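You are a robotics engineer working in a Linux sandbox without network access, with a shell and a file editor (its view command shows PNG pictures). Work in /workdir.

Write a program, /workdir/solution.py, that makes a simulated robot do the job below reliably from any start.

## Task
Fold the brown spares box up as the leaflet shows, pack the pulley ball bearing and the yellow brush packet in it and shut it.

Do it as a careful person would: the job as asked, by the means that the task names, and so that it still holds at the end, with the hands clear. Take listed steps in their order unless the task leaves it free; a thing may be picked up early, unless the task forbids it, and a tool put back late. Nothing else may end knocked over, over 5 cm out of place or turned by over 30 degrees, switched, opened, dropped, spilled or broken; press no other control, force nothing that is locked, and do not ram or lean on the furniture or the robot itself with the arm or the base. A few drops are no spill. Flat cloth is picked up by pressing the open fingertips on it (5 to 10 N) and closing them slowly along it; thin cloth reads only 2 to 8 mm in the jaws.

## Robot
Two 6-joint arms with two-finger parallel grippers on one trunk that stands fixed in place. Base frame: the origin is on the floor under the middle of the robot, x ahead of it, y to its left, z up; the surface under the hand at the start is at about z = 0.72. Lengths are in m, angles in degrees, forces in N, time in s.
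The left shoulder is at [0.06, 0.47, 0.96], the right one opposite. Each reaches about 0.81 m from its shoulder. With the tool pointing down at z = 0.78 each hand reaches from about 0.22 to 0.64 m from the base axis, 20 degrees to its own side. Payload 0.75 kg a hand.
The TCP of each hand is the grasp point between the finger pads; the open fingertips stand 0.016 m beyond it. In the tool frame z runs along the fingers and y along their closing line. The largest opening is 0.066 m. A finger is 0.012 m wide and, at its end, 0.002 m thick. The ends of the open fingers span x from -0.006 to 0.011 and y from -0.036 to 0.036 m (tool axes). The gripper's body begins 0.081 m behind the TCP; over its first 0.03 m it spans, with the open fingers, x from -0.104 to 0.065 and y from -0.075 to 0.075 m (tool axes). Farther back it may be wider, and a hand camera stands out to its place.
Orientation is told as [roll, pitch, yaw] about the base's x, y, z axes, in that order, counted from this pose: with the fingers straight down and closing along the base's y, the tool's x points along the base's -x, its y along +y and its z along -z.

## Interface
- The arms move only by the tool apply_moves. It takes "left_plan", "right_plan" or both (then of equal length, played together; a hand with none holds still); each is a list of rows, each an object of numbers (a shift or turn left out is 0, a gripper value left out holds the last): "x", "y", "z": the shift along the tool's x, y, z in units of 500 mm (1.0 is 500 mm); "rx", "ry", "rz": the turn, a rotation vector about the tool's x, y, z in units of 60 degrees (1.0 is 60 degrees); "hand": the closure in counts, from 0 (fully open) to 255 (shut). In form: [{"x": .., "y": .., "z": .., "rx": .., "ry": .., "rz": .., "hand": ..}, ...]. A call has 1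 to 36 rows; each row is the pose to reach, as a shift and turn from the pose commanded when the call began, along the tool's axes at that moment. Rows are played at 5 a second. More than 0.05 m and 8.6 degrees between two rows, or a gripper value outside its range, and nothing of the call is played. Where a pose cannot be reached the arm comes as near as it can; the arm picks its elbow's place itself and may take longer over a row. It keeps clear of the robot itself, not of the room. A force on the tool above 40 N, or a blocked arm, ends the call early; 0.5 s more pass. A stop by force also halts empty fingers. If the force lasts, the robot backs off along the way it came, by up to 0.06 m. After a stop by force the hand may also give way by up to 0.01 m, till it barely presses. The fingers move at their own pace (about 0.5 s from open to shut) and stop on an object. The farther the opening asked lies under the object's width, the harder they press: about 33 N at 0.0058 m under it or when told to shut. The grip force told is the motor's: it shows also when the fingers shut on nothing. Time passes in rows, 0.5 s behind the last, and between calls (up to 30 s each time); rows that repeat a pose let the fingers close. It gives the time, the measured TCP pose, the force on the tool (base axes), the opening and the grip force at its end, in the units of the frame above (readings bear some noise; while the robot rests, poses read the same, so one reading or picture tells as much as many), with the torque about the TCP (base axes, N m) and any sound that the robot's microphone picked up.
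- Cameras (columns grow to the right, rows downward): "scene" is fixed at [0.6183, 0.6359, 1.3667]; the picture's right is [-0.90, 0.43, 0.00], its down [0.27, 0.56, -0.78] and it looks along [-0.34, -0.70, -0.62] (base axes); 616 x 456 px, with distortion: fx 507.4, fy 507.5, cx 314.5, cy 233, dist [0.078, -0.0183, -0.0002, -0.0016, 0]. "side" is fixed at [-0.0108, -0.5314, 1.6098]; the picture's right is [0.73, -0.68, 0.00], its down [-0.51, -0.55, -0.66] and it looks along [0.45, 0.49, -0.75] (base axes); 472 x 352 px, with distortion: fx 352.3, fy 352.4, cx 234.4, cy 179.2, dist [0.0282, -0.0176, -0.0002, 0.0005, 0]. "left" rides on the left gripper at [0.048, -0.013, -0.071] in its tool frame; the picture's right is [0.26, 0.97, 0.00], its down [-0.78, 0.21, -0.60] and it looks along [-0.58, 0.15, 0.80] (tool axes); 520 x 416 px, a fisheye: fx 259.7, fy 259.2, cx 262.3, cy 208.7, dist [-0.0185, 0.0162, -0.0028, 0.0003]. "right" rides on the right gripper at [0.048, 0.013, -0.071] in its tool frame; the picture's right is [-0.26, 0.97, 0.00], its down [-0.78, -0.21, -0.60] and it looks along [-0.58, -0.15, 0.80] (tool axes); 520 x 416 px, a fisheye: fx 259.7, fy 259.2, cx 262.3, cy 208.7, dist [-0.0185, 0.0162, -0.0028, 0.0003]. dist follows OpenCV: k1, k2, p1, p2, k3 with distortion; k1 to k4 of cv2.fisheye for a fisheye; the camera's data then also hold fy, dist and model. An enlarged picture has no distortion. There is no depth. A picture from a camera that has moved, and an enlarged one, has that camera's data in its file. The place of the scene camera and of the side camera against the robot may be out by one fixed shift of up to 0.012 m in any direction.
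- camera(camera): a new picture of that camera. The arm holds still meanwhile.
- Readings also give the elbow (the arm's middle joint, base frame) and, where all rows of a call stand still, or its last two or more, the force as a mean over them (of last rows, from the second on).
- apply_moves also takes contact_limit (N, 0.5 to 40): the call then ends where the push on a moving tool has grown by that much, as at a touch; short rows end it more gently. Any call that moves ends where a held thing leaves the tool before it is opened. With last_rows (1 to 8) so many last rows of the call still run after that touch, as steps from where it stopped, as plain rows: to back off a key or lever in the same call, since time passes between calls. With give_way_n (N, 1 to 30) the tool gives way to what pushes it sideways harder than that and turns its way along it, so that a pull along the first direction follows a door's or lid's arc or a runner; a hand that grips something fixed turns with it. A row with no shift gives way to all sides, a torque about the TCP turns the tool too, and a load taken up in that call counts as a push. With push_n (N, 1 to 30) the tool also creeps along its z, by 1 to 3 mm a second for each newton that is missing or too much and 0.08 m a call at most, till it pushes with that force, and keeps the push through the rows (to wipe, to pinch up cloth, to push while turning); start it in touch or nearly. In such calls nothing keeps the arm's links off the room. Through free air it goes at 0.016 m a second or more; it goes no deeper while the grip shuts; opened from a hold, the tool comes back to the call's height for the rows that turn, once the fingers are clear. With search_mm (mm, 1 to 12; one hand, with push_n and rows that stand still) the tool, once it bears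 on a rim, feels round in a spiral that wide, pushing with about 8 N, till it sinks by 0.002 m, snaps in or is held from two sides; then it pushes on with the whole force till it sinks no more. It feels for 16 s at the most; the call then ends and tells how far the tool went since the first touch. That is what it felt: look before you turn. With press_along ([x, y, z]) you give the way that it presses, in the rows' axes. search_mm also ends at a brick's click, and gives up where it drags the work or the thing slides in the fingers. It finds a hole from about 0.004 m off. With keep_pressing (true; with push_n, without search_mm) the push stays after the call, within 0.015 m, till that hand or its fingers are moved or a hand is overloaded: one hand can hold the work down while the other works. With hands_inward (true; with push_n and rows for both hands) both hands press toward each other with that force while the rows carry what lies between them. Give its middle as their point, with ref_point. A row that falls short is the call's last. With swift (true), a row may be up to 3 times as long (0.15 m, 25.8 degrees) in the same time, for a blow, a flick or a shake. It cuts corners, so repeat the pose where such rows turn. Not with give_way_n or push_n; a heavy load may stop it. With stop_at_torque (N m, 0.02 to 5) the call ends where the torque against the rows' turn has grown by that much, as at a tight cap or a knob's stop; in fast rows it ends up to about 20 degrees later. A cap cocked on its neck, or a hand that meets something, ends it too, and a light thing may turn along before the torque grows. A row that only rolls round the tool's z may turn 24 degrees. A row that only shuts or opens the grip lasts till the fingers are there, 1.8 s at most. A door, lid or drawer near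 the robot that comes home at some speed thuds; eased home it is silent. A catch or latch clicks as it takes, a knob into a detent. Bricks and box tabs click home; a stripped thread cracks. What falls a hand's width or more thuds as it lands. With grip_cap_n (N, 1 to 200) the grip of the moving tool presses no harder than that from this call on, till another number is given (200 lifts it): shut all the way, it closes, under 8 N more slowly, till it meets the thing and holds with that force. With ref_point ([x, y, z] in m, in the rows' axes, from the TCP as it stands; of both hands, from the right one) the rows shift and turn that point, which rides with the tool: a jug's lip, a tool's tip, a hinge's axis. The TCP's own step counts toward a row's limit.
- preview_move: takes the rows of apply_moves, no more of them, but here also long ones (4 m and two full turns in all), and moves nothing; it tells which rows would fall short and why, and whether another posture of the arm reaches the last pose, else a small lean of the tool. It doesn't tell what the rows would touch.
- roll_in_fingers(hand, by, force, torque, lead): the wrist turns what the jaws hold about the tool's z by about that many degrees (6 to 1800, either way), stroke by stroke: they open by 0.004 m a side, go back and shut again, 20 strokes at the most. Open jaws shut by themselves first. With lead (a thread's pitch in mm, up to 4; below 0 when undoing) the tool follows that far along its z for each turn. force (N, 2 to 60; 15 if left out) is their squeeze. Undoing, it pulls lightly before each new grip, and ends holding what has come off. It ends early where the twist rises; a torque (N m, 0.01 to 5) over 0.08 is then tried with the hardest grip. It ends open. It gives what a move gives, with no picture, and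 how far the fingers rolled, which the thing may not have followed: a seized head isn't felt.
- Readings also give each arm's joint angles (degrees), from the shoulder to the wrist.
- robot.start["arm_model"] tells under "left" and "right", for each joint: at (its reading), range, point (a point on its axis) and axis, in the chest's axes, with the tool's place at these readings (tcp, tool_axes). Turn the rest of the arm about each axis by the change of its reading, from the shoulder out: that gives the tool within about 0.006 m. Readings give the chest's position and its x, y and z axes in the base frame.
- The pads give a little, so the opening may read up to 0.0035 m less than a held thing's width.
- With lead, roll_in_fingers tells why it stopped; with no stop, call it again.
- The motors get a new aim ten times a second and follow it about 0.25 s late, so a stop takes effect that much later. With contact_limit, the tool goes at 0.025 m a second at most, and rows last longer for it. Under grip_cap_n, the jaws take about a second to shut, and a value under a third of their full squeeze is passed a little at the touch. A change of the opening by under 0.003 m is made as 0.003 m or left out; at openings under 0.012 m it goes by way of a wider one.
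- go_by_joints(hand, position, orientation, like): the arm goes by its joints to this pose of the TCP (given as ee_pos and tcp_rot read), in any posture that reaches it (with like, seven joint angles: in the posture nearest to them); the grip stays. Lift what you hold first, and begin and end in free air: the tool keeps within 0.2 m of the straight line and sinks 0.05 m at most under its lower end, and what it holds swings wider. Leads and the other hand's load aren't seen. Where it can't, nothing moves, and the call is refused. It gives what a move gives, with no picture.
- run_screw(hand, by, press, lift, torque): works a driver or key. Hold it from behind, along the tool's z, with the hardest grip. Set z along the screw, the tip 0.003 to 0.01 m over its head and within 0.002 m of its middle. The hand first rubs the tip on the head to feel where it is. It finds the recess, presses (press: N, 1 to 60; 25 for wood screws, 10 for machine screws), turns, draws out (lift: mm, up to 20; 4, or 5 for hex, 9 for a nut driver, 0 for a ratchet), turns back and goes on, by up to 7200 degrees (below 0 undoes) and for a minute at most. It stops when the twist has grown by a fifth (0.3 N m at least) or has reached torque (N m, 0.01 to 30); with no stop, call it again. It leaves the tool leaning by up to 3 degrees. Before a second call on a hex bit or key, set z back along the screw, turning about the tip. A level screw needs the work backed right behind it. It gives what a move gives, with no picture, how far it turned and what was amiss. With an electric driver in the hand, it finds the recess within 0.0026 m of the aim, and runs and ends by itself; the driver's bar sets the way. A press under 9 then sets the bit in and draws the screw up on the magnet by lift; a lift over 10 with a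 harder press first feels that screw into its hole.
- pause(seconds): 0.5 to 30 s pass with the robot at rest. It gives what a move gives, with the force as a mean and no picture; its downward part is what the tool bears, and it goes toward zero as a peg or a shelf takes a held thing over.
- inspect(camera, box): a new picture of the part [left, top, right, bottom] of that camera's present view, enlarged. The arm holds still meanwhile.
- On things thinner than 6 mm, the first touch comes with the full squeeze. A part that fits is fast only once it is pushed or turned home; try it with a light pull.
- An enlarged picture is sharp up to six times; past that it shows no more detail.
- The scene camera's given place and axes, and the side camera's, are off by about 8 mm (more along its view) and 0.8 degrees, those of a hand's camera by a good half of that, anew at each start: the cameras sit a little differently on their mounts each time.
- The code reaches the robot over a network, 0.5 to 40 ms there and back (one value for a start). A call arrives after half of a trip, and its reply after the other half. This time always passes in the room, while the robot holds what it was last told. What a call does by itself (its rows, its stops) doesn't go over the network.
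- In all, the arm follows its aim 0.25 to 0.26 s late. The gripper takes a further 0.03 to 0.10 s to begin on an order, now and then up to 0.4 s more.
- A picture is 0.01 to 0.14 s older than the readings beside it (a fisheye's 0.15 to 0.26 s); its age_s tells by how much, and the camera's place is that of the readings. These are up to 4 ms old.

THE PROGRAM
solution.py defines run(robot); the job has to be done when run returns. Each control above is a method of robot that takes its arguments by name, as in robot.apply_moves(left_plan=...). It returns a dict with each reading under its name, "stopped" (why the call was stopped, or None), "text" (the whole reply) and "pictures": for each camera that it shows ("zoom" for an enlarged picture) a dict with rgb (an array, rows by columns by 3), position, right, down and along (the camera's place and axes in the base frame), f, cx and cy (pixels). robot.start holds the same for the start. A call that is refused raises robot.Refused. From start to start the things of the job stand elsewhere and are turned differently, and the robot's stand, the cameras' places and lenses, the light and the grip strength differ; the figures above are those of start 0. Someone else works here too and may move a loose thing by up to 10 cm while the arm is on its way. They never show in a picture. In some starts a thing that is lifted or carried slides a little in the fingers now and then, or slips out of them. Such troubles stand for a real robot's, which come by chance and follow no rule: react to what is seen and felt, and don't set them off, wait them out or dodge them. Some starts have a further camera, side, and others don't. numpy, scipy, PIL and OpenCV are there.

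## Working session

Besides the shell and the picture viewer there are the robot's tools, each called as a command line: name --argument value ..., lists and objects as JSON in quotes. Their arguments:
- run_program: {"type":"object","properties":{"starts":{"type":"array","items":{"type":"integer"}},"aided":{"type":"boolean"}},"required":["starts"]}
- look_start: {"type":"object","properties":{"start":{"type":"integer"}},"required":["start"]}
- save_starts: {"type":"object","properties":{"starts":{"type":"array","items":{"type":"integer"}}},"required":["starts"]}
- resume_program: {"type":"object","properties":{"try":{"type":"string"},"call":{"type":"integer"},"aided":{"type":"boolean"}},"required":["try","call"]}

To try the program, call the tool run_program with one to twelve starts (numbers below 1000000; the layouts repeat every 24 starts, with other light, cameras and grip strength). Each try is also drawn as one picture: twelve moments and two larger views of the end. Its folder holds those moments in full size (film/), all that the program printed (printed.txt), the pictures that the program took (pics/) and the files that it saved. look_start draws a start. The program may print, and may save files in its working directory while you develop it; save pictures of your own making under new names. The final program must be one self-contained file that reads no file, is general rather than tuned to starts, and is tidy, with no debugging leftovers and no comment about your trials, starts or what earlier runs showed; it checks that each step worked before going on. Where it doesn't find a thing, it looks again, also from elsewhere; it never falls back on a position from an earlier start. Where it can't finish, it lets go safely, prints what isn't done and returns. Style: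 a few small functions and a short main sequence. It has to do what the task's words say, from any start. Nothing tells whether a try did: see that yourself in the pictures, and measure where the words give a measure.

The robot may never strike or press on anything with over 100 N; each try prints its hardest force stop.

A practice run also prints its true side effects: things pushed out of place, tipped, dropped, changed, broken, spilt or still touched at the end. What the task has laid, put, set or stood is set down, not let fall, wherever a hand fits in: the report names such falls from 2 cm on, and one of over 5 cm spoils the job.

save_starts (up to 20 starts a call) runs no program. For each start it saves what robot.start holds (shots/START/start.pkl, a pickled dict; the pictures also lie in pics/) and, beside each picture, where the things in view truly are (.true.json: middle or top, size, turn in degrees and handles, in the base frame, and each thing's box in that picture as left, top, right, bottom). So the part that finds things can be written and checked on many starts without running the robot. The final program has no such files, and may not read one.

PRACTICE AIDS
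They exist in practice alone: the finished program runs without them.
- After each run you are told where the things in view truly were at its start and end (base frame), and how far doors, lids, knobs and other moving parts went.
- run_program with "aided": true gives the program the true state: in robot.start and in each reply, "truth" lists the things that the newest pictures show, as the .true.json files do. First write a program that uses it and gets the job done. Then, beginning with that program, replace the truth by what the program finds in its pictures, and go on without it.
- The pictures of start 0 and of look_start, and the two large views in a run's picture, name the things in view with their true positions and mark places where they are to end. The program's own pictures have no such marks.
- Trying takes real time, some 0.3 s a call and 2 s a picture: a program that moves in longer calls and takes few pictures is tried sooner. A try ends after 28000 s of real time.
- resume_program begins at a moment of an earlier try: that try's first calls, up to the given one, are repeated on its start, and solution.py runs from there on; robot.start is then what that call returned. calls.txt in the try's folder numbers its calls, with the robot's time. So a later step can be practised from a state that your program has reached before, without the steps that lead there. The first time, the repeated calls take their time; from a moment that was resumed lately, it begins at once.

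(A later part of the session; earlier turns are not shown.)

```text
truly, at the start (base frame, m): brown spares box middle [0.329, -0.014, 0.721], turned -71.0 degrees; pulley ball bearing middle [0.457, 0.315, 0.731], turned 86.0 degrees; brown spares box inside top [0.33, -0.013, 0.723], turned -71.0 degrees; yellow brush packet middle [0.417, -0.285, 0.731], turned 137.0 degrees; brown spares box right side middle [0.361, -0.11, 0.721], turned to 0.0 degrees (shut 90.0, open 0.0); brown spares box right back ear middle [0.437, -0.084, 0.721], turned to 0.0 degrees (shut 90.0, open 0.0); brown spares box right front ear middle [0.283, -0.136, 0.721], turned to -0.0 degrees (shut 90.0, open 0.0); brown spares box right lid wing middle [0.509, -0.049, 0.721], turned to 0.0 degrees (shut 90.0, open 0.0); brown spares box back wall middle [0.406, 0.012, 0.721], turned to -0.0 degrees (shut 90.0, open 0.0); brown spares box front wall middle [0.251, -0.04, 0.721], turned to -0.0 degrees (shut 90.0, open 0.0); brown spares box wall top middle [0.23, -0.047, 0.721], turned to -0.0 degrees (shut 90.0, open 0.0); brown spares box lid middle [0.478, 0.036, 0.721], turned to -0.0 degrees (shut 90.0, open 0.0); brown spares box inner wall middle [0.208, -0.054, 0.721], turned to 0.0 degrees (shut 90.0, open 0.0); brown spares box left side middle [0.296, 0.082, 0.721], turned to 0.0 degrees (shut 90.0, open 0.0); brown spares box left back ear middle [0.373, 0.107, 0.721], turned to 0.0 degrees (shut 90.0, open 0.0); brown spares box left front ear middle [0.218, 0.055, 0.721], turned to -0.0 degrees (shut 90.0, open 0.0)
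truly, at the end (base frame, m): brown spares box middle [0.302, -0.008, 0.721], turned -14.0 degrees; brown spares box inside top [0.303, -0.006, 0.723], turned -14.0 degrees; yellow brush packet middle [0.329, -0.018, 0.734], turned -134.0 degrees; brown spares box right front ear middle [0.344, -0.078, 0.741], turned to 89.5 degrees (shut 90.0, open 0.0); brown spares box wall top middle [0.288, -0.065, 0.761], turned to 82.2 degrees (shut 90.0, open 0.0); brown spares box front wall middle [0.287, -0.068, 0.741], turned to 89.3 degrees (shut 90.0, open 0.0); brown spares box inner wall middle [0.289, -0.061, 0.742], turned to 96.7 degrees (shut 90.0, open 0.0); brown spares box lid flap middle [0.29, -0.057, 0.747], turned to 86.4 degrees (shut 90.0, open 0.0); brown spares box back wall middle [0.317, 0.053, 0.741], turned to 86.7 degrees (shut 90.0, open 0.0); brown spares box left back ear middle [0.258, 0.063, 0.741], turned to 89.2 degrees (shut 90.0, open 0.0); brown spares box left front ear middle [0.232, -0.051, 0.741], turned to 89.5 degrees (shut 90.0, open 0.0); brown spares box right side middle [0.381, -0.027, 0.741], turned to 90.1 degrees (shut 90.0, open 0.0); brown spares box right lid wing middle [0.378, -0.022, 0.747], turned to 90.9 degrees (shut 90.0, open 0.0); brown spares box lid middle [0.304, -0.001, 0.761], turned to 92.7 degrees (shut 90.0, open 0.0); brown spares box left lid wing middle [0.23, 0.015, 0.747], turned to 95.5 degrees (shut 90.0, open 0.0); leaflet middle [0.738, -0.368, 0.853], turned -93.0 degrees
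truly, parts that move: brown spares box right side turns from 90 (shut) to 0 (open) degrees: 0 at the start, -0.1 to 146 on the way, 90.1 at the end; brown spares box right back ear turns from 90 (shut) to 0 (open) degrees: 0 at the start, -27.9 to 151.5 on the way, 89.3 at the end; brown spares box right front ear turns from 90 (shut) to 0 (open) degrees: -0 at the start, -27.9 to 149.7 on the way, 89.5 at the end; brown spares box right lid wing turns from 90 (shut) to 0 (open) degrees: 0 at the start, 0 to 154.6 on the way, 90.9 at the end; brown spares box back wall turns from 90 (shut) to 0 (open) degrees: -0 at the start, -0.2 to 90.8 on the way, 86.7 at the end; brown spares box front wall turns from 90 (shut) to 0 (open) degrees: -0 at the start, -0.3 to 91.1 on the way, 89.3 at the end; brown spares box wall top turns from 90 (shut) to 0 (open) degrees: -0 at the start, -0 to 107.5 on the way, 82.2 at the end; brown spares box lid turns from 90 (shut) to 0 (open) degrees: -0 at the start, -0.3 to 92.7 on the way, 92.7 at the end
The box is folded, packed and shut.

start 114: the program ran to its end; ended at 1256 s after 619 calls; force stops 0; side effects: none; picture: runs/079_start114/film.png
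truly, at the start (base frame, m): brown spares box middle [0.429, 0.135, 0.721], turned -61.0 degrees; pulley ball bearing middle [0.359, 0.318, 0.731], turned -130.0 degrees; brown spares box inside top [0.43, 0.136, 0.723], turned -61.0 degrees; yellow brush packet middle [0.489, -0.146, 0.731], turned -177.0 degrees; brown spares box left back ear middle [0.45, 0.262, 0.721], turned to 0.0 degrees (shut 90.0, open 0.0); brown spares box left lid wing middle [0.524, 0.292, 0.721], turned to 0.0 degrees (shut 90.0, open 0.0); brown spares box left side middle [0.38, 0.224, 0.721], turned to 0.0 degrees (shut 90.0, open 0.0); brown spares box inner wall middle [0.318, 0.074, 0.721], turned to 0.0 degrees (shut 90.0, open 0.0); brown spares box right front ear middle [0.406, 0.007, 0.721], turned to -0.0 degrees (shut 90.0, open 0.0); brown spares box wall top middle [0.338, 0.085, 0.721], turned to -0.0 degrees (shut 90.0, open 0.0); brown spares box left front ear middle [0.308, 0.184, 0.721], turned to -0.0 degrees (shut 90.0, open 0.0); brown spares box back wall middle [0.5, 0.175, 0.721], turned to -0.0 degrees (shut 90.0, open 0.0); brown spares box front wall middle [0.358, 0.096, 0.721], turned to -0.0 degrees (shut 90.0, open 0.0); brown spares box lid middle [0.566, 0.212, 0.721], turned to -0.0 degrees (shut 90.0, open 0.0); brown spares box lid flap middle [0.629, 0.246, 0.721], turned to 0.0 degrees (shut 90.0, open 0.0); brown spares box right side middle [0.478, 0.047, 0.721], turned to 0.0 degrees (shut 90.0, open 0.0)
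truly, at the end (base frame, m): brown spares box middle [0.306, -0.007, 0.721], turned -13.0 degrees; pulley ball bearing middle [0.282, 0.019, 0.734], turned -41.0 degrees; brown spares box inside top [0.307, -0.006, 0.723], turned -13.0 degrees; yellow brush packet middle [0.336, -0.017, 0.734], turned -89.0 degrees; brown spares box wall top middle [0.293, -0.065, 0.761], turned to 81.9 degrees (shut 90.0, open 0.0); brown spares box right front ear middle [0.349, -0.077, 0.741], turned to 89.5 degrees (shut 90.0, open 0.0); brown spares box front wall middle [0.293, -0.068, 0.741], turned to 89.3 degrees (shut 90.0, open 0.0); brown spares box inner wall middle [0.294, -0.061, 0.742], turned to 96.9 degrees (shut 90.0, open 0.0); brown spares box lid flap middle [0.295, -0.056, 0.744], turned to 85.6 degrees (shut 90.0, open 0.0); brown spares box back wall middle [0.32, 0.054, 0.741], turned to 86.8 degrees (shut 90.0, open 0.0); brown spares box left back ear middle [0.261, 0.063, 0.741], turned to 89.4 degrees (shut 90.0, open 0.0); brown spares box right back ear middle [0.377, 0.036, 0.741], turned to 89.3 degrees (shut 90.0, open 0.0); brown spares box left front ear middle [0.237, -0.052, 0.741], turned to 89.5 degrees (shut 90.0, open 0.0); brown spares box right side middle [0.386, -0.026, 0.741], turned to 89.9 degrees (shut 90.0, open 0.0); brown spares box right lid wing middle [0.382, -0.02, 0.746], turned to 92.9 degrees (shut 90.0, open 0.0); brown spares box lid middle [0.308, -0.001, 0.76], turned to 93.7 degrees (shut 90.0, open 0.0)
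truly, parts that move: brown spares box left back ear turns from 90 (shut) to 0 (open) degrees: 0 at the start, -31.4 to 150.6 on the way, 89.4 at the end; brown spares box left lid wing turns from 90 (shut) to 0 (open) degrees: 0 at the start, 0 to 158.8 on the way, 93.2 at the end; brown spares box left side turns from 90 (shut) to 0 (open) degrees: 0 at the start, -0.1 to 147.2 on the way, 89.1 at the end; brown spares box inner wall turns from 90 (shut) to 0 (open) degrees: 0 at the start, 0 to 107.6 on the way, 96.9 at the end; brown spares box right front ear turns from 90 (shut) to 0 (open) degrees: -0 at the start, -27.9 to 149.6 on the way, 89.5 at the end; brown spares box wall top turns from 90 (shut) to 0 (open) degrees: -0 at the start, -0 to 97.8 on the way, 81.9 at the end; brown spares box left front ear turns from 90 (shut) to 0 (open) degrees: -0 at the start, -31.4 to 149.6 on the way, 89.5 at the end; brown spares box back wall turns from 90 (shut) to 0 (open) degrees: -0 at the start, -0.4 to 90.7 on the way, 86.8 at the end
The box is folded, packed and shut.

start 115: the program ran to its end; ended at 208 s after 109 calls; force stops 0; side effects: none; picture: runs/079_start115/film.png
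truly, at the start (base frame, m): brown spares box middle [0.399, -0.019, 0.721], turned -9.0 degrees; pulley ball bearing middle [0.325, 0.305, 0.731], turned 34.0 degrees; brown spares box inside top [0.399, -0.018, 0.723], turned -9.0 degrees; yellow brush packet middle [0.377, -0.205, 0.731], turned -129.0 degrees; brown spares box left lid wing middle [0.335, 0.153, 0.721], turned to 0.0 degrees (shut 90.0, open 0.0); brown spares box lid flap middle [0.436, 0.206, 0.721], turned to 0.0 degrees (shut 90.0, open 0.0); brown spares box lid middle [0.425, 0.136, 0.721], turned to -0.0 degrees (shut 90.0, open 0.0); brown spares box left back ear middle [0.313, 0.077, 0.721], turned to 0.0 degrees (shut 90.0, open 0.0); brown spares box back wall middle [0.412, 0.061, 0.721], turned to -0.0 degrees (shut 90.0, open 0.0); brown spares box front wall middle [0.386, -0.1, 0.721], turned to -0.0 degrees (shut 90.0, open 0.0); brown spares box wall top middle [0.382, -0.122, 0.721], turned to -0.0 degrees (shut 90.0, open 0.0); brown spares box inner wall middle [0.378, -0.144, 0.721], turned to 0.0 degrees (shut 90.0, open 0.0); brown spares box left front ear middle [0.286, -0.084, 0.721], turned to -0.0 degrees (shut 90.0, open 0.0); brown spares box right lid wing middle [0.515, 0.123, 0.721], turned to 0.0 degrees (shut 90.0, open 0.0); brown spares box left side middle [0.299, -0.003, 0.721], turned to 0.0 degrees (shut 90.0, open 0.0); brown spares box right front ear middle [0.485, -0.117, 0.721], turned to -0.0 degrees (shut 90.0, open 0.0)
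truly, at the end (base frame, m): brown spares box middle [0.399, -0.019, 0.721], turned -9.0 degrees; pulley ball bearing middle [0.325, 0.305, 0.731], turned 34.0 degrees; brown spares box inside top [0.399, -0.018, 0.723], turned -9.0 degrees; yellow brush packet middle [0.377, -0.205, 0.731], turned -129.0 degrees; brown spares box lid flap middle [0.436, 0.206, 0.721], turned to 0.0 degrees (shut 90.0, open 0.0); brown spares box left lid wing middle [0.335, 0.153, 0.721], turned to 0.0 degrees (shut 90.0, open 0.0); brown spares box inner wall middle [0.378, -0.144, 0.721], turned to 0.0 degrees (shut 90.0, open 0.0); brown spares box lid middle [0.425, 0.136, 0.721], turned to -0.0 degrees (shut 90.0, open 0.0); brown spares box wall top middle [0.382, -0.122, 0.721], turned to -0.0 degrees (shut 90.0, open 0.0); brown spares box front wall middle [0.386, -0.1, 0.721], turned to -0.0 degrees (shut 90.0, open 0.0); brown spares box right front ear middle [0.485, -0.117, 0.721], turned to -0.0 degrees (shut 90.0, open 0.0); brown spares box left front ear middle [0.286, -0.084, 0.721], turned to -0.0 degrees (shut 90.0, open 0.0); brown spares box left back ear middle [0.313, 0.077, 0.721], turned to 0.0 degrees (shut 90.0, open 0.0); brown spares box right lid wing middle [0.515, 0.123, 0.721], turned to 0.0 degrees (shut 90.0, open 0.0); brown spares box back wall middle [0.412, 0.061, 0.721], turned to -0.0 degrees (shut 90.0, open 0.0); leaflet middle [0.703, -0.237, 0.853], turned -87.0 degrees
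truly, parts that move: brown spares box left lid wing turns from 90 (shut) to 0 (open) degrees: 0 at the start, 0 to 0 on the way, 0 at the end; brown spares box lid flap turns from 90 (shut) to 0 (open) degrees: 0 at the start, 0 to 0 on the way, 0 at the end; brown spares box lid turns from 90 (shut) to 0 (open) degrees: -0 at the start, -0 to -0 on the way, -0 at the end; brown spares box left back ear turns from 90 (shut) to 0 (open) degrees: 0 at the start, 0 to 0 on the way, 0 at the end; brown spares box back wall turns from 90 (shut) to 0 (open) degrees: -0 at the start, -0 to -0 on the way, -0 at the end; brown spares box front wall turns from 90 (shut) to 0 (open) degrees: -0 at the start, -0 to -0 on the way, -0 at the end; brown spares box wall top turns from 90 (shut) to 0 (open) degrees: -0 at the start, -0 to -0 on the way, -0 at the end; brown spares box inner wall turns from 90 (shut) to 0 (open) degrees: 0 at the start, 0 to 0 on the way, 0 at the end
Trouble: a hand cannot reach its place
Trouble: a hand cannot reach its place
Not done: set the bearing aside, set the packet aside, fold up the left side, fold up the right side, fold in the left front ear, fold in the left back ear, fold in the right front ear, fold in the right back ear, fold up the front wall, roll the inner wall in, fold up the flap, fold up the right wing, fold up the left wing, pack the bearing, pack the packet, raise the lid, shut the lid

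start 116: the program ran to its end; ended at 1219 s after 608 calls; force stops 0; side effects: none; picture: runs/079_start116/film.png
truly, at the start (base frame, m): brown spares box middle [0.377, -0.039, 0.721], turned -81.0 degrees; pulley ball bearing middle [0.497, 0.169, 0.731], turned 68.0 degrees; brown spares box inside top [0.379, -0.039, 0.723], turned -81.0 degrees; yellow brush packet middle [0.464, -0.188, 0.731], turned -21.0 degrees; brown spares box right side middle [0.393, -0.139, 0.721], turned to 0.0 degrees (shut 90.0, open 0.0); brown spares box right front ear middle [0.311, -0.151, 0.721], turned to -0.0 degrees (shut 90.0, open 0.0); brown spares box right back ear middle [0.472, -0.126, 0.721], turned to 0.0 degrees (shut 90.0, open 0.0); brown spares box front wall middle [0.297, -0.052, 0.721], turned to -0.0 degrees (shut 90.0, open 0.0); brown spares box wall top middle [0.274, -0.055, 0.721], turned to -0.0 degrees (shut 90.0, open 0.0); brown spares box back wall middle [0.457, -0.027, 0.721], turned to -0.0 degrees (shut 90.0, open 0.0); brown spares box inner wall middle [0.252, -0.059, 0.721], turned to 0.0 degrees (shut 90.0, open 0.0); brown spares box right lid wing middle [0.549, -0.105, 0.721], turned to 0.0 degrees (shut 90.0, open 0.0); brown spares box left side middle [0.361, 0.061, 0.721], turned to 0.0 degrees (shut 90.0, open 0.0); brown spares box left front ear middle [0.28, 0.048, 0.721], turned to -0.0 degrees (shut 90.0, open 0.0); brown spares box lid middle [0.532, -0.015, 0.721], turned to -0.0 degrees (shut 90.0, open 0.0); brown spares box left back ear middle [0.441, 0.073, 0.721], turned to 0.0 degrees (shut 90.0, open 0.0)
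truly, at the end (base frame, m): brown spares box middle [0.308, -0.011, 0.721], turned -14.0 degrees; pulley ball bearing middle [0.273, 0.014, 0.734], turned 155.0 degrees; brown spares box inside top [0.308, -0.009, 0.723], turned -14.0 degrees; yellow brush packet middle [0.338, -0.021, 0.734], turned 67.0 degrees; brown spares box right front ear middle [0.349, -0.082, 0.741], turned to 89.5 degrees (shut 90.0, open 0.0); brown spares box wall top middle [0.294, -0.068, 0.761], turned to 85.1 degrees (shut 90.0, open 0.0); leaflet middle [0.658, -0.425, 0.853], turned -90.0 degrees; brown spares box front wall middle [0.293, -0.071, 0.741], turned to 89.2 degrees (shut 90.0, open 0.0); brown spares box inner wall middle [0.294, -0.064, 0.742], turned to 93.8 degrees (shut 90.0, open 0.0); brown spares box lid flap middle [0.296, -0.06, 0.745], turned to 85.9 degrees (shut 90.0, open 0.0); brown spares box back wall middle [0.323, 0.05, 0.741], turned to 86.8 degrees (shut 90.0, open 0.0); brown spares box left back ear middle [0.264, 0.06, 0.741], turned to 89.3 degrees (shut 90.0, open 0.0); brown spares box left front ear middle [0.238, -0.054, 0.741], turned to 89.5 degrees (shut 90.0, open 0.0); brown spares box right side middle [0.387, -0.031, 0.741], turned to 89.9 degrees (shut 90.0, open 0.0); brown spares box right lid wing middle [0.383, -0.025, 0.746], turned to 91.7 degrees (shut 90.0, open 0.0); brown spares box right back ear middle [0.379, 0.031, 0.741], turned to 89.3 degrees (shut 90.0, open 0.0)
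truly, parts that move: brown spares box right side turns from 90 (shut) to 0 (open) degrees: 0 at the start, -0.1 to 146.4 on the way, 89.9 at the end; brown spares box right front ear turns from 90 (shut) to 0 (open) degrees: -0 at the start, -27.9 to 149.2 on the way, 89.5 at the end; brown spares box right back ear turns from 90 (shut) to 0 (open) degrees: 0 at the start, -27.9 to 151 on the way, 89.3 at the end; brown spares box front wall turns from 90 (shut) to 0 (open) degrees: -0 at the start, -0.2 to 90.8 on the way, 89.2 at the end; brown spares box wall top turns from 90 (shut) to 0 (open) degrees: -0 at the start, -0 to 111 on the way, 85.1 at the end; brown spares box back wall turns from 90 (shut) to 0 (open) degrees: -0 at the start, -0.2 to 90.8 on the way, 86.8 at the end; brown spares box inner wall turns from 90 (shut) to 0 (open) degrees: 0 at the start, 0 to 121 on the way, 93.8 at the end; brown spares box right lid wing turns from 90 (shut) to 0 (open) degrees: 0 at the start, 0 to 156 on the way, 91.7 at the end
The box is folded, packed and shut.

start 117: the program ran to its end; ended at 1193 s after 591 calls; force stops 0; side effects: none; picture: runs/079_start117/film.png
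truly, at the start (base frame, m): brown spares box middle [0.377, 0.069, 0.721], turned -61.0 degrees; pulley ball bearing middle [0.31, 0.265, 0.731], turned -132.0 degrees; brown spares box inside top [0.379, 0.07, 0.723], turned -61.0 degrees; yellow brush packet middle [0.549, -0.236, 0.731], turned -103.0 degrees; brown spares box left side middle [0.328, 0.158, 0.721], turned to 0.0 degrees (shut 90.0, open 0.0); brown spares box left front ear middle [0.256, 0.118, 0.721], turned to -0.0 degrees (shut 90.0, open 0.0); brown spares box left back ear middle [0.399, 0.196, 0.721], turned to 0.0 degrees (shut 90.0, open 0.0); brown spares box front wall middle [0.306, 0.03, 0.721], turned to -0.0 degrees (shut 90.0, open 0.0); brown spares box back wall middle [0.448, 0.108, 0.721], turned to -0.0 degrees (shut 90.0, open 0.0); brown spares box right front ear middle [0.353, -0.059, 0.721], turned to -0.0 degrees (shut 90.0, open 0.0); brown spares box wall top middle [0.286, 0.019, 0.721], turned to -0.0 degrees (shut 90.0, open 0.0); brown spares box inner wall middle [0.266, 0.008, 0.721], turned to 0.0 degrees (shut 90.0, open 0.0); brown spares box left lid wing middle [0.473, 0.226, 0.721], turned to 0.0 degrees (shut 90.0, open 0.0); brown spares box right side middle [0.426, -0.02, 0.721], turned to 0.0 degrees (shut 90.0, open 0.0); brown spares box lid middle [0.515, 0.144, 0.721], turned to -0.0 degrees (shut 90.0, open 0.0); brown spares box right back ear middle [0.496, 0.019, 0.721], turned to 0.0 degrees (shut 90.0, open 0.0)
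truly, at the end (base frame, m): brown spares box middle [0.311, -0.013, 0.721], turned -13.0 degrees; pulley ball bearing middle [0.287, 0.015, 0.734], turned -43.0 degrees; brown spares box inside top [0.311, -0.011, 0.723], turned -13.0 degrees; yellow brush packet middle [0.342, -0.022, 0.734], turned 44.0 degrees; brown spares box wall top middle [0.298, -0.07, 0.761], turned to 83.0 degrees (shut 90.0, open 0.0); brown spares box front wall middle [0.297, -0.073, 0.741], turned to 89.3 degrees (shut 90.0, open 0.0); brown spares box inner wall middle [0.299, -0.066, 0.742], turned to 95.8 degrees (shut 90.0, open 0.0); brown spares box lid flap middle [0.3, -0.062, 0.743], turned to 85.2 degrees (shut 90.0, open 0.0); brown spares box back wall middle [0.325, 0.049, 0.741], turned to 86.9 degrees (shut 90.0, open 0.0); brown spares box left back ear middle [0.266, 0.058, 0.741], turned to 89.5 degrees (shut 90.0, open 0.0); brown spares box right back ear middle [0.381, 0.032, 0.741], turned to 89.3 degrees (shut 90.0, open 0.0); brown spares box left front ear middle [0.242, -0.057, 0.741], turned to 89.5 degrees (shut 90.0, open 0.0); brown spares box right side middle [0.39, -0.03, 0.741], turned to 90.6 degrees (shut 90.0, open 0.0); brown spares box right lid wing middle [0.386, -0.025, 0.745], turned to 92.2 degrees (shut 90.0, open 0.0); brown spares box lid middle [0.312, -0.006, 0.759], turned to 94.1 degrees (shut 90.0, open 0.0); brown spares box left lid wing middle [0.238, 0.009, 0.745], turned to 95.8 degrees (shut 90.0, open 0.0)
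truly, parts that move: brown spares box left side turns from 90 (shut) to 0 (open) degrees: 0 at the start, 0 to 146.4 on the way, 89.2 at the end; brown spares box left front ear turns from 90 (shut) to 0 (open) degrees: -0 at the start, -27.9 to 150.4 on the way, 89.5 at the end; brown spares box left back ear turns from 90 (shut) to 0 (open) degrees: 0 at the start, -27.9 to 150.4 on the way, 89.5 at the end; brown spares box front wall turns from 90 (shut) to 0 (open) degrees: -0 at the start, -0.2 to 90.8 on the way, 89.3 at the end; brown spares box back wall turns from 90 (shut) to 0 (open) degrees: -0 at the start, -0.2 to 90.8 on the way, 86.9 at the end; brown spares box right front ear turns from 90 (shut) to 0 (open) degrees: -0 at the start, -30 to 149.7 on the way, 89.5 at the end; brown spares box wall top turns from 90 (shut) to 0 (open) degrees: -0 at the start, -0 to 102 on the way, 83 at the end; brown spares box inner wall turns from 90 (shut) to 0 (open) degrees: 0 at the start, 0 to 114 on the way, 95.8 at the end
Trouble: the packet is no longer where it was
The box is folded, packed and shut.

start 118: the program ran to its end; ended at 1213 s after 594 calls; force stops 0; side effects: none; picture: runs/079_start118/film.png
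truly, at the start (base frame, m): brown spares box middle [0.3, 0.051, 0.721], turned -61.0 degrees; pulley ball bearing middle [0.291, 0.235, 0.731], turned 17.0 degrees; brown spares box inside top [0.301, 0.052, 0.723], turned -61.0 degrees; yellow brush packet middle [0.45, -0.141, 0.731], turned -178.0 degrees; brown spares box right side middle [0.348, -0.038, 0.721], turned to 0.0 degrees (shut 90.0, open 0.0); brown spares box right front ear middle [0.275, -0.077, 0.721], turned to -0.0 degrees (shut 90.0, open 0.0); brown spares box right back ear middle [0.419, 0.001, 0.721], turned to 0.0 degrees (shut 90.0, open 0.0); brown spares box front wall middle [0.228, 0.012, 0.721], turned to -0.0 degrees (shut 90.0, open 0.0); brown spares box left lid wing middle [0.396, 0.207, 0.721], turned to 0.0 degrees (shut 90.0, open 0.0); brown spares box left back ear middle [0.322, 0.178, 0.721], turned to 0.0 degrees (shut 90.0, open 0.0); brown spares box wall top middle [0.208, 0.001, 0.721], turned to -0.0 degrees (shut 90.0, open 0.0); brown spares box back wall middle [0.371, 0.09, 0.721], turned to -0.0 degrees (shut 90.0, open 0.0); brown spares box inner wall middle [0.188, -0.01, 0.721], turned to 0.0 degrees (shut 90.0, open 0.0); brown spares box lid middle [0.438, 0.126, 0.721], turned to -0.0 degrees (shut 90.0, open 0.0); brown spares box left side middle [0.251, 0.14, 0.721], turned to 0.0 degrees (shut 90.0, open 0.0); brown spares box right lid wing middle [0.484, 0.047, 0.721], turned to 0.0 degrees (shut 90.0, open 0.0)
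truly, at the end (base frame, m): brown spares box middle [0.309, -0.011, 0.721], turned -13.0 degrees; pulley ball bearing middle [0.287, 0.019, 0.734], turned 107.0 degrees; brown spares box inside top [0.309, -0.009, 0.723], turned -13.0 degrees; yellow brush packet middle [0.338, -0.021, 0.734], turned -133.0 degrees; brown spares box wall top middle [0.296, -0.068, 0.761], turned to 83.4 degrees (shut 90.0, open 0.0); brown spares box right front ear middle [0.352, -0.081, 0.741], turned to 89.5 degrees (shut 90.0, open 0.0); brown spares box front wall middle [0.295, -0.071, 0.741], turned to 89.2 degrees (shut 90.0, open 0.0); leaflet middle [0.678, -0.318, 0.853], turned -94.0 degrees; brown spares box inner wall middle [0.297, -0.064, 0.742], turned to 95.5 degrees (shut 90.0, open 0.0); brown spares box lid flap middle [0.298, -0.06, 0.745], turned to 86.0 degrees (shut 90.0, open 0.0); brown spares box back wall middle [0.323, 0.05, 0.741], turned to 86.8 degrees (shut 90.0, open 0.0); brown spares box left back ear middle [0.264, 0.059, 0.741], turned to 89.4 degrees (shut 90.0, open 0.0); brown spares box right back ear middle [0.38, 0.033, 0.741], turned to 89.3 degrees (shut 90.0, open 0.0); brown spares box left front ear middle [0.24, -0.055, 0.741], turned to 89.5 degrees (shut 90.0, open 0.0); brown spares box right side middle [0.388, -0.029, 0.741], turned to 90.4 degrees (shut 90.0, open 0.0); brown spares box right lid wing middle [0.384, -0.024, 0.746], turned to 93.7 degrees (shut 90.0, open 0.0)
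truly, parts that move: brown spares box right side turns from 90 (shut) to 0 (open) degrees: 0 at the start, 0 to 148.2 on the way, 90.4 at the end; brown spares box right front ear turns from 90 (shut) to 0 (open) degrees: -0 at the start, -35.9 to 149.8 on the way, 89.5 at the end; brown spares box right back ear turns from 90 (shut) to 0 (open) degrees: 0 at the start, -35.8 to 151.6 on the way, 89.3 at the end; brown spares box front wall turns from 90 (shut) to 0 (open) degrees: -0 at the start, -0.2 to 90.9 on the way, 89.2 at the end; brown spares box left lid wing turns from 90 (shut) to 0 (open) degrees: 0 at the start, 0 to 163.7 on the way, 96.1 at the end; brown spares box left back ear turns from 90 (shut) to 0 (open) degrees: 0 at the start, -27.1 to 149.7 on the way, 89.4 at the end; brown spares box wall top turns from 90 (shut) to 0 (open) degrees: -0 at the start, -0 to 111.7 on the way, 83.4 at the end; brown spares box back wall turns from 90 (shut) to 0 (open) degrees: -0 at the start, -0.3 to 90.8 on the way, 86.8 at the end
The box is folded, packed and shut.

start 119: the program ran to its end; ended at 1236 s after 607 calls; force stops 0; side effects: none; picture: runs/079_start119/film.png
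truly, at the start (base frame, m): brown spares box middle [0.326, -0.035, 0.721], turned -117.0 degrees; pulley ball bearing middle [0.35, 0.219, 0.731], turned 92.0 degrees; brown spares box inside top [0.328, -0.036, 0.723], turned -117.0 degrees; yellow brush packet middle [0.39, -0.26, 0.731], turned 111.0 degrees; brown spares box right back ear middle [0.353, -0.162, 0.721], turned to 0.0 degrees (shut 90.0, open 0.0); brown spares box right lid wing middle [0.428, -0.189, 0.721], turned to 0.0 degrees (shut 90.0, open 0.0); brown spares box left side middle [0.372, 0.055, 0.721], turned to 0.0 degrees (shut 90.0, open 0.0); brown spares box left front ear middle [0.298, 0.092, 0.721], turned to -0.0 degrees (shut 90.0, open 0.0); brown spares box right side middle [0.281, -0.126, 0.721], turned to 0.0 degrees (shut 90.0, open 0.0); brown spares box back wall middle [0.399, -0.072, 0.721], turned to -0.0 degrees (shut 90.0, open 0.0); brown spares box left back ear middle [0.444, 0.018, 0.721], turned to 0.0 degrees (shut 90.0, open 0.0); brown spares box lid middle [0.467, -0.106, 0.721], turned to -0.0 degrees (shut 90.0, open 0.0); brown spares box lid flap middle [0.531, -0.139, 0.721], turned to 0.0 degrees (shut 90.0, open 0.0); brown spares box front wall middle [0.254, 0.001, 0.721], turned to -0.0 degrees (shut 90.0, open 0.0); brown spares box right front ear middle [0.207, -0.088, 0.721], turned to -0.0 degrees (shut 90.0, open 0.0); brown spares box wall top middle [0.233, 0.012, 0.721], turned to -0.0 degrees (shut 90.0, open 0.0)
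truly, at the end (base frame, m): brown spares box middle [0.311, -0.006, 0.721], turned -13.0 degrees; pulley ball bearing middle [0.289, 0.016, 0.734], turned -178.0 degrees; brown spares box inside top [0.311, -0.005, 0.723], turned -13.0 degrees; yellow brush packet middle [0.344, -0.014, 0.734], turned -112.0 degrees; brown spares box wall top middle [0.298, -0.064, 0.761], turned to 82.5 degrees (shut 90.0, open 0.0); brown spares box front wall middle [0.298, -0.067, 0.741], turned to 89.3 degrees (shut 90.0, open 0.0); brown spares box inner wall middle [0.299, -0.06, 0.742], turned to 96.3 degrees (shut 90.0, open 0.0); brown spares box back wall middle [0.325, 0.055, 0.741], turned to 86.8 degrees (shut 90.0, open 0.0); brown spares box lid flap middle [0.3, -0.055, 0.743], turned to 85.2 degrees (shut 90.0, open 0.0); brown spares box left back ear middle [0.266, 0.064, 0.741], turned to 89.4 degrees (shut 90.0, open 0.0); leaflet middle [0.694, -0.425, 0.853], turned -70.0 degrees; brown spares box left front ear middle [0.242, -0.051, 0.741], turned to 89.5 degrees (shut 90.0, open 0.0); brown spares box right side middle [0.39, -0.024, 0.741], turned to 90.2 degrees (shut 90.0, open 0.0); brown spares box right lid wing middle [0.387, -0.018, 0.745], turned to 91.1 degrees (shut 90.0, open 0.0); brown spares box lid middle [0.312, 0.001, 0.759], turned to 94.2 degrees (shut 90.0, open 0.0); brown spares box left lid wing middle [0.239, 0.015, 0.745], turned to 98.2 degrees (shut 90.0, open 0.0)
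truly, parts that move: brown spares box right back ear turns from 90 (shut) to 0 (open) degrees: 0 at the start, -28.1 to 150.3 on the way, 89.3 at the end; brown spares box right lid wing turns from 90 (shut) to 0 (open) degrees: 0 at the start, 0 to 154.5 on the way, 91.1 at the end; brown spares box left side turns from 90 (shut) to 0 (open) degrees: 0 at the start, -0.1 to 148.3 on the way, 89.2 at the end; brown spares box left front ear turns from 90 (shut) to 0 (open) degrees: -0 at the start, -36.1 to 149.2 on the way, 89.5 at the end; brown spares box right side turns from 90 (shut) to 0 (open) degrees: 0 at the start, -0.1 to 146.5 on the way, 90.2 at the end; brown spares box back wall turns from 90 (shut) to 0 (open) degrees: -0 at the start, -0.2 to 90.8 on the way, 86.8 at the end; brown spares box left back ear turns from 90 (shut) to 0 (open) degrees: 0 at the start, -36 to 150.4 on the way, 89.4 at the end; brown spares box lid turns from 90 (shut) to 0 (open) degrees: -0 at the start, -0.2 to 94.2 on the way, 94.2 at the end
The box is folded, packed and shut.
```

```bash
cd /workdir; cut -c1-150 runs/079_start115/calls.txt | sed -n '40,62p'; ls runs/079_start115/pics | head -80 | tr '\n' ' '; cat src/d_vision.py
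```

```text
40 74.1 s apply_moves
41 75.1 s pause
42 75.1 s camera
43 80.7 s apply_moves
44 81.7 s pause
45 81.7 s camera
46 85.7 s apply_moves
47 95.7 s apply_moves
48 96.7 s pause
49 96.7 s camera
50 97.8 s apply_moves
51 98.7 s apply_moves
52 100.0 s apply_moves
53 101.4 s apply_moves
54 102.4 s go_by_joints
55 104.6 s go_by_joints
56 109.0 s apply_moves
57 110.0 s pause
58 110.0 s camera
59 114.0 s apply_moves
60 115.0 s pause
61 115.0 s camera
62 120.9 s apply_moves
000_left.json 000_left.png 000_right.json 000_right.png 000_scene.json 000_scene.png 000_side.json 000_side.png 006_left.json 006_left.png 010_left.json 010_left.png 014_left.json 014_left.png 017_left.json 017_left.png 021_left.json 021_left.png 025_left.json 025_left.png 029_left.json 029_left.png 034_right.json 034_right.png 038_right.json 038_right.png 042_right.json 042_right.png 045_right.json 045_right.png 049_right.json 049_right.png 053_right.json 053_right.png 057_right.json 057_right.png 063_right.json 063_right.png 074_left.json 074_left.png 078_left.json 078_left.png 082_left.json 082_left.png 085_left.json 085_left.png 089_left.json 089_left.png 092_left.json 092_left.png 096_left.json 096_left.png 101_right.json 101_right.png 104_right.json 104_right.png 108_right.json 108_right.png 111_right.json 111_right.png 115_right.json 115_right.png 118_right.json 118_right.png 122_right.json 122_right.png 127_right.json 127_right.png # ---------------------------------------------------------------- seeing

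CELL = 2.0
GRID = np.stack(np.meshgrid(np.arange(100, 900, CELL), np.arange(-600, 600, CELL), [TABLE]), -1)[:, :, 0]
TALL = 22                    # height of the bearing and of the packet
SEAL_RADIUS = 22
PACKET_CORNERS = np.array([[(x, y, z) for x, y in ((28, 19), (-28, 19), (-28, -19), (28, -19))] for z in (0, TALL)])
PACKET_FACES = np.array([PACKET_CORNERS[1]] + [PACKET_CORNERS[[0, 0, 1, 1], [k - 1, k, k, k - 1]] for k in range(4)])


def camera_pose(picture):
    return from_axes(picture["position"], [picture["right"], picture["down"], picture["along"]])


def project(picture, camera, points):
    """Pixels of points in a hand camera's fisheye picture."""
    p = apply(inv(camera), points)
    radius = np.hypot(p[..., 0], p[..., 1]) + 1e-9
    theta = np.minimum(np.arctan2(radius, p[..., 2]), 1.5)
    scale = theta * np.polyval([*picture["dist"][::-1], 1], theta ** 2) / radius
    return p[..., :2] * scale[..., None] * [picture["f"], picture["fy"]] + [picture["cx"], picture["cy"]]


def sample(image, pixels):
    return cv2.remap(image, pixels[..., 0].astype("f4"), pixels[..., 1].astype("f4"), cv2.INTER_LINEAR)


def cells(points):
    """Column and row of points in the maps of the table."""
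    return (points[..., :2] - GRID[0, 0, :2]) / CELL


def filled(polygons):
    """A map that is 1 inside convex polygons."""
    mask = np.zeros(GRID.shape[:2], "i1")
    for corners in np.rint(16 * cells(polygons)).astype("i4"):
        cv2.fillConvexPoly(mask, corners, 1, shift=4)
    return mask


def distance_to(mask):
    """A map of the distance to a region, below zero inside it."""
    return CELL * (distance_transform_edt(mask == 0) - distance_transform_edt(mask != 0))


def read_map(values, points):
    return map_coordinates(values, cells(np.reshape(points, (-1, 3))).T[::-1], order=0, mode="nearest")


def overhead(picture, height=0):
    """The picture's red, green and blue as maps of the level at a height above the table."""
    return sample(picture["rgb"], project(picture, picture["pose"], GRID + height * Z)).transpose(2, 0, 1)


def without_fingers(picture, arm):
    """The picture with the hand's own fingers blacked out."""
    rgb = picture["rgb"].copy()
    for side in (1, -1):
        finger = np.array([(x, side * (arm.opening / 2 + y), 18 - d) for d in range(0, 90, 8)
                           for x in (-6 - 0.32 * d, min(9 + 0.3 * d, 28)) for y in (0.08 * d - 2, 4 + 0.36 * d)])
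        cv2.fillConvexPoly(rgb, cv2.convexHull(project(picture, arm.camera @ arm.mount, finger).astype("i4")), 0)
    return dict(picture, rgb=rgb)


def sorted_out(picture):
    """The picture in units of the table's colour, with maps of bare table, white paper, card and yellow."""
    picture = dict(picture, pose=picture["arm"].eye(picture["readings"]))
    colours = overhead(picture)
    bluish = (colours[2] > 1.05 * colours[0]) & (colours[2] > 60)
    if bluish.sum() < 500:
        raise Trouble("a picture does not show the table")
    table = np.median(colours[:, bluish], 1)
    red, green, blue = colours / table[:, None, None]
    cool, warm = red < 1.17 * blue, (red > 1.68 * blue) & (red > 0.4)
    yellow = (red > 1.5 * blue) & (red > 0.55) & (green > 0.65 * blue + 0.525 * red)
    return dict(picture, rgb=(picture["rgb"] / table).astype("f4"), table=cool & (blue > 0.48),
                white=~cool & ~warm & (blue > 0.8), card=warm & ~yellow, yellow=yellow)


def table_top(pictures):
    """A map of the table, with all that lies on it."""
    seen = binary_opening(sum(p["table"] for p in pictures) > 1, iterations=10)
    if not seen.any():
        raise Trouble("the table is not to be seen")
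    return filled(cv2.convexHull(GRID[seen, :2].astype("f4")).transpose(1, 0, 2)) > 0


def seen_steeply(picture):
    """The part of the table that the camera looks down on by 30 degrees or more."""
    eye = picture["pose"][:3, 3]
    return np.linalg.norm(GRID - eye, axis=2) < 2 * (eye[2] - TABLE)


def silhouette(polygons, eye):
    """The part of the table that the polygons hide from the eye."""
    return filled(eye + (polygons - eye) * (eye[2] - TABLE) / np.maximum(eye[2] - polygons[..., 2:], 20))


def views_of(colour, pictures, top):
    """For each picture its eye and a map of votes: 1 for the colour, -1 for bare table."""
    return [(p["pose"][:3, 3], (p[colour] & top).astype("i1") - p["table"]) for p in pictures]


def agreement(polygons, views):
    return sum(cv2.sumElems(silhouette(polygons, eye) * votes)[0] for eye, votes in views)


def purity(polygons, views):
    """1 if a shape covers only its own colour, less as bare table shows through it."""
    return agreement(polygons, views) / (50 + agreement(polygons, [(eye, np.abs(votes)) for eye, votes in views]))


def climb(score, x, steps, finest=0.1):
    """The place of the best score near x, found by ever smaller steps along the rows of steps."""
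    best, scale = score(x), 1.0
    while scale > finest:
        before = best
        for step in np.r_[steps, -steps] * scale:
            while (value := score(x + step)) > best:
                best, x = value, x + step
        scale /= 1 if best > before else 2
    return x


def search(shape, views, size, turns):
    """The pose of a shape, looked for all over the table; shape gives polygons for a pose."""
    def score(x):
        return agreement(shape(on_table(*x)), views)

    heat = cv2.GaussianBlur(sum((votes > 0).astype("f4") for _, votes in views), (0, 0), size / 4 / CELL)
    middle = GRID.reshape(-1, 3)[heat.argmax()]
    starts = [np.r_[(middle - shape(on_table(0, 0, turn)).mean((0, 1)))[:2], turn] for turn in turns]
    steps = np.diag([size / 12, size / 12, 8])
    rough = max((climb(score, x, steps, 0.4) for x in starts), key=score)
    return on_table(*climb(score, rough, steps / 4))


def sight_packet(picture, top):
    """How clearly the picture shows the packet (about 1 is clear), and its pose."""
    [(eye, _)] = views = views_of("yellow", [picture], top)
    T = search(lambda T: apply(T, PACKET_FACES), views, 56, (0, 60, 120))
    return agreement(apply(T, PACKET_FACES), views) / (1 + silhouette(apply(T, PACKET_FACES), eye).sum()) / 0.8, T


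def sight_bearing(picture, top):
    """How clearly the picture shows the bearing's red seal (about 1 is clear), and its pose."""
    red, green, blue = overhead(picture, TALL)
    redness = np.minimum(red - green, red - 2 * green + blue) / (red + green + blue + 0.3)
    off_ring = CELL * np.hypot(*np.mgrid[-18:19, -18:19]) - SEAL_RADIUS
    narrow, wide = (np.exp(-(off_ring / width) ** 2) for width in (2.5, 9))
    response = cv2.filter2D(redness, -1, narrow / narrow.sum() - wide / wide.sum()) * top
    return response.max() / 0.04, on_table(*GRID[response >= 0.8 * response.max()].mean(0)[:2], 0)


def find_edges(picture, camera, angles, reach):
    """Match outline points to edges in the picture: their panels, places, pixel normals and pixels."""
    all_frames = panel_frames(angles)
    frames, eye, spots = all_frames[OWNER], camera[:3, 3], SPOTS.copy()
    view = eye - placed(frames, spots)
    distance = np.linalg.norm(view, axis=1)
    facing = (view * frames[:, :3, 2]).sum(1) / distance
    spots[:, 2] += np.sign(facing) * HALF
    points = placed(frames, spots)
    pixels = project(picture, camera, points)
    tangent = project(picture, camera, placed(frames, spots + 0.1 * ALONG)) - pixels
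    normal = np.c_[-tangent[:, 1], tangent[:, 0]] / (np.linalg.norm(tangent, axis=1)[:, None] + 1e-9)
    per_mm = ((project(picture, camera, placed(frames, spots + OUTWARD)) - pixels) * normal).sum(1)
    normal *= np.sign(per_mm)[:, None]
    ok = (np.abs(facing) > 0.15) & (pixels > 6).all(1) & (pixels < np.array(picture["rgb"].shape[1::-1]) - 6).all(1)
    ok &= first_hit(all_frames, eye, points, 1) > 1 - 4 / distance
    for px in (1.5, 5):
        beyond = spots + OUTWARD * np.minimum(px / (np.abs(per_mm) + 1e-6), 15)[:, None]
        ok &= np.isinf(first_hit(all_frames, eye, placed(frames, beyond)))
    owner, spots, pixels, normal = OWNER[ok], spots[ok], pixels[ok], normal[ok]
    if not ok.any():
        return owner, spots, normal, pixels
    s = np.arange(-reach - 8, reach + 8.1, 0.5)
    lines = pixels[:, None] + normal[:, None] * s[:, None]
    red, _, blue = sample(picture["rgb"], lines).transpose(2, 0, 1)
    card, table = red - blue, (red < 1.17 * blue) & (blue > 0.35)
    slope = -gaussian_filter1d(card, 1.6, axis=1, order=1)
    inside, outside = np.roll(card, 5, 1), np.roll(card, -5, 1)
    good = (inside > 0.15) & (outside < 0.4 * inside) & np.roll(maximum_filter1d(table, 9, axis=1), -9, 1)
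    good &= (np.abs(s) <= reach) & (slope == maximum_filter1d(slope, 3, axis=1)) & (slope > 0.05 * inside)
    score = np.where(good, slope / np.maximum(inside, 0.15) / (1 + np.abs(s) / reach), 0)
    rows, best = np.arange(len(score)), np.clip(score.argmax(1), 1, len(s) - 2)
    a, b, c = (slope[rows, best + k] for k in (-1, 0, 1))
    shift = s[best] + 0.25 * (a - c) / np.minimum(a - 2 * b + c, -1e-6)
    ok = score[rows, best] > 0
    return owner[ok], spots[ok], normal[ok], (pixels + normal * shift[:, None])[ok]


def edge_misses(picture, camera, frames, edges):
    owner, spots, normal, pixels = edges
    return ((project(picture, camera, placed(frames[owner], spots)) - pixels) * normal).sum(1)


def fit_edges(pictures, box, angles, camera_doubt=(0.6, 0.2), reaches=(8, 5, 3)):
    """Refine the box's pose and the bent creases' angles; also gives the edges that fit, per picture."""
    doubt = np.r_[4, 4, 2, np.tile(np.repeat(camera_doubt, 3), len(pictures)), np.full(len(angles), 5)]

    def state(x):
        move, nudges, turns = np.split(x * doubt, [3, 3 + 6 * len(pictures)])
        moved = nudged(box, np.r_[move[:2], 0, 0, 0, move[2]])
        cameras = [inv(moved) @ nudged(p["pose"], d) for p, d in zip(pictures, nudges.reshape(-1, 6))]
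        return moved, {name: angles[name] + turn for name, turn in zip(angles, turns)}, cameras

    def misses(x):
        _, now, cameras = state(x)
        frames = panel_frames(now)
        return [edge_misses(p, camera, frames, e) for p, camera, e in zip(pictures, cameras, edges)]

    x = np.zeros(len(doubt))
    for reach in reaches:
        _, now, cameras = state(x)
        edges = [find_edges(p, camera, now, reach) for p, camera in zip(pictures, cameras)]
        for scale in reach / np.array([3, 4.5, 6]):
            miss = np.concatenate(misses(x))
            J = np.array([(np.concatenate(misses(x + 1e-3 * e)) - miss) / 1e-3 for e in np.eye(len(x))])
            weight = 1 / (1 + (miss / scale) ** 2) ** 2 / (4 * scale ** 2 + 1)
            x = x - np.linalg.solve((J * weight) @ J.T + np.eye(len(x)), J @ (weight * miss) + x)
    return *state(x)[:2], [[part[np.abs(miss) < 1] for part in e] for e, miss in zip(edges, misses(x))]


def match_box(views, box, angles, changed=()):
    """From a guess, the pose and crease angles of the box; the changed creases may have any angle."""
    def score(x):
        now = {**angles, **dict(zip(changed, x[3:]))}
        return agreement(blank_shape(on_table(*x[:3]), now), views) - 0.3 * np.abs(x - guess)[3:].sum()

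    guess = np.r_[box[:2, 3], heading(box), [angles[name] for name in changed]]
    steps = np.diag(np.r_[4, 4, 2, np.full(len(changed), 8)])
    steps = np.r_[steps, np.diff(steps[3:], axis=0)]       # one crease up and the next down
    starts = [np.r_[guess[:3], bends] for bends in product(range(0, 120, 18), repeat=len(changed))]
    x = max((climb(score, x, steps, 0.2) for x in [guess] + sorted(starts, key=score)[-2:]), key=score)
    return on_table(*x[:3]), {**angles, **dict(zip(changed, x[3:]))}


def see_box(pictures, top, box, angles, changed, purity_needed):
    """The box's pose and crease angles, or None if no shape fits the pictures."""
    views = views_of("card", pictures, top)
    for lost in (False, True):
        if lost:
            box = search(lambda T: blank_shape(T, angles), views, 300, heading(box) + np.arange(-60, 61, 30))
        found, now, edges = fit_edges(pictures, *match_box(views, box, angles, changed))
        if purity(blank_shape(found, now), views) > purity_needed and sum(len(e[0]) for e in edges) > 40:
            return found, now


def calibrate(arms, shots, box):
    """Set the arms' joint offsets, camera mounts and bases from pictures of the flat blank and their edges.

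    Gives the blank's pose and each picture's misfit in pixels."""
    doubt = np.r_[np.tile([3, 1, 1, 6, 4, 4] + [4, 4, 4, 0.6, 0.6, 0.6] + [5, 5, 1, 1], 2), 30, 30, 10]
    flat = panel_frames({})

    def install(x):
        *parts, move = np.split(x * doubt, [16, 32])
        for arm, part in zip(arms, parts):
            arm.offset, arm.mount = part[:6], nudged(np.eye(4), part[6:12])
            arm.base = pose([*part[12:14], 0]) @ about(arm.points[0], [*part[14:], 0], 1)
        return nudged(box, np.r_[move[:2], 0, 0, 0, move[2]])

    def misses(x):
        into_box = inv(install(x))
        return [edge_misses(p, into_box @ p["arm"].eye(p["readings"]), flat, edges) for p, edges in shots]

    x = least_squares(lambda x: np.concatenate([m * 12 / np.sqrt(len(m)) for m in misses(x)] + [x]),
                      np.zeros(len(doubt)), method="lm", xtol=1e-3, ftol=1e-3).x
    misfits = [np.sqrt(np.mean(m ** 2)) for m in misses(x)]
    return install(x), misfits
```

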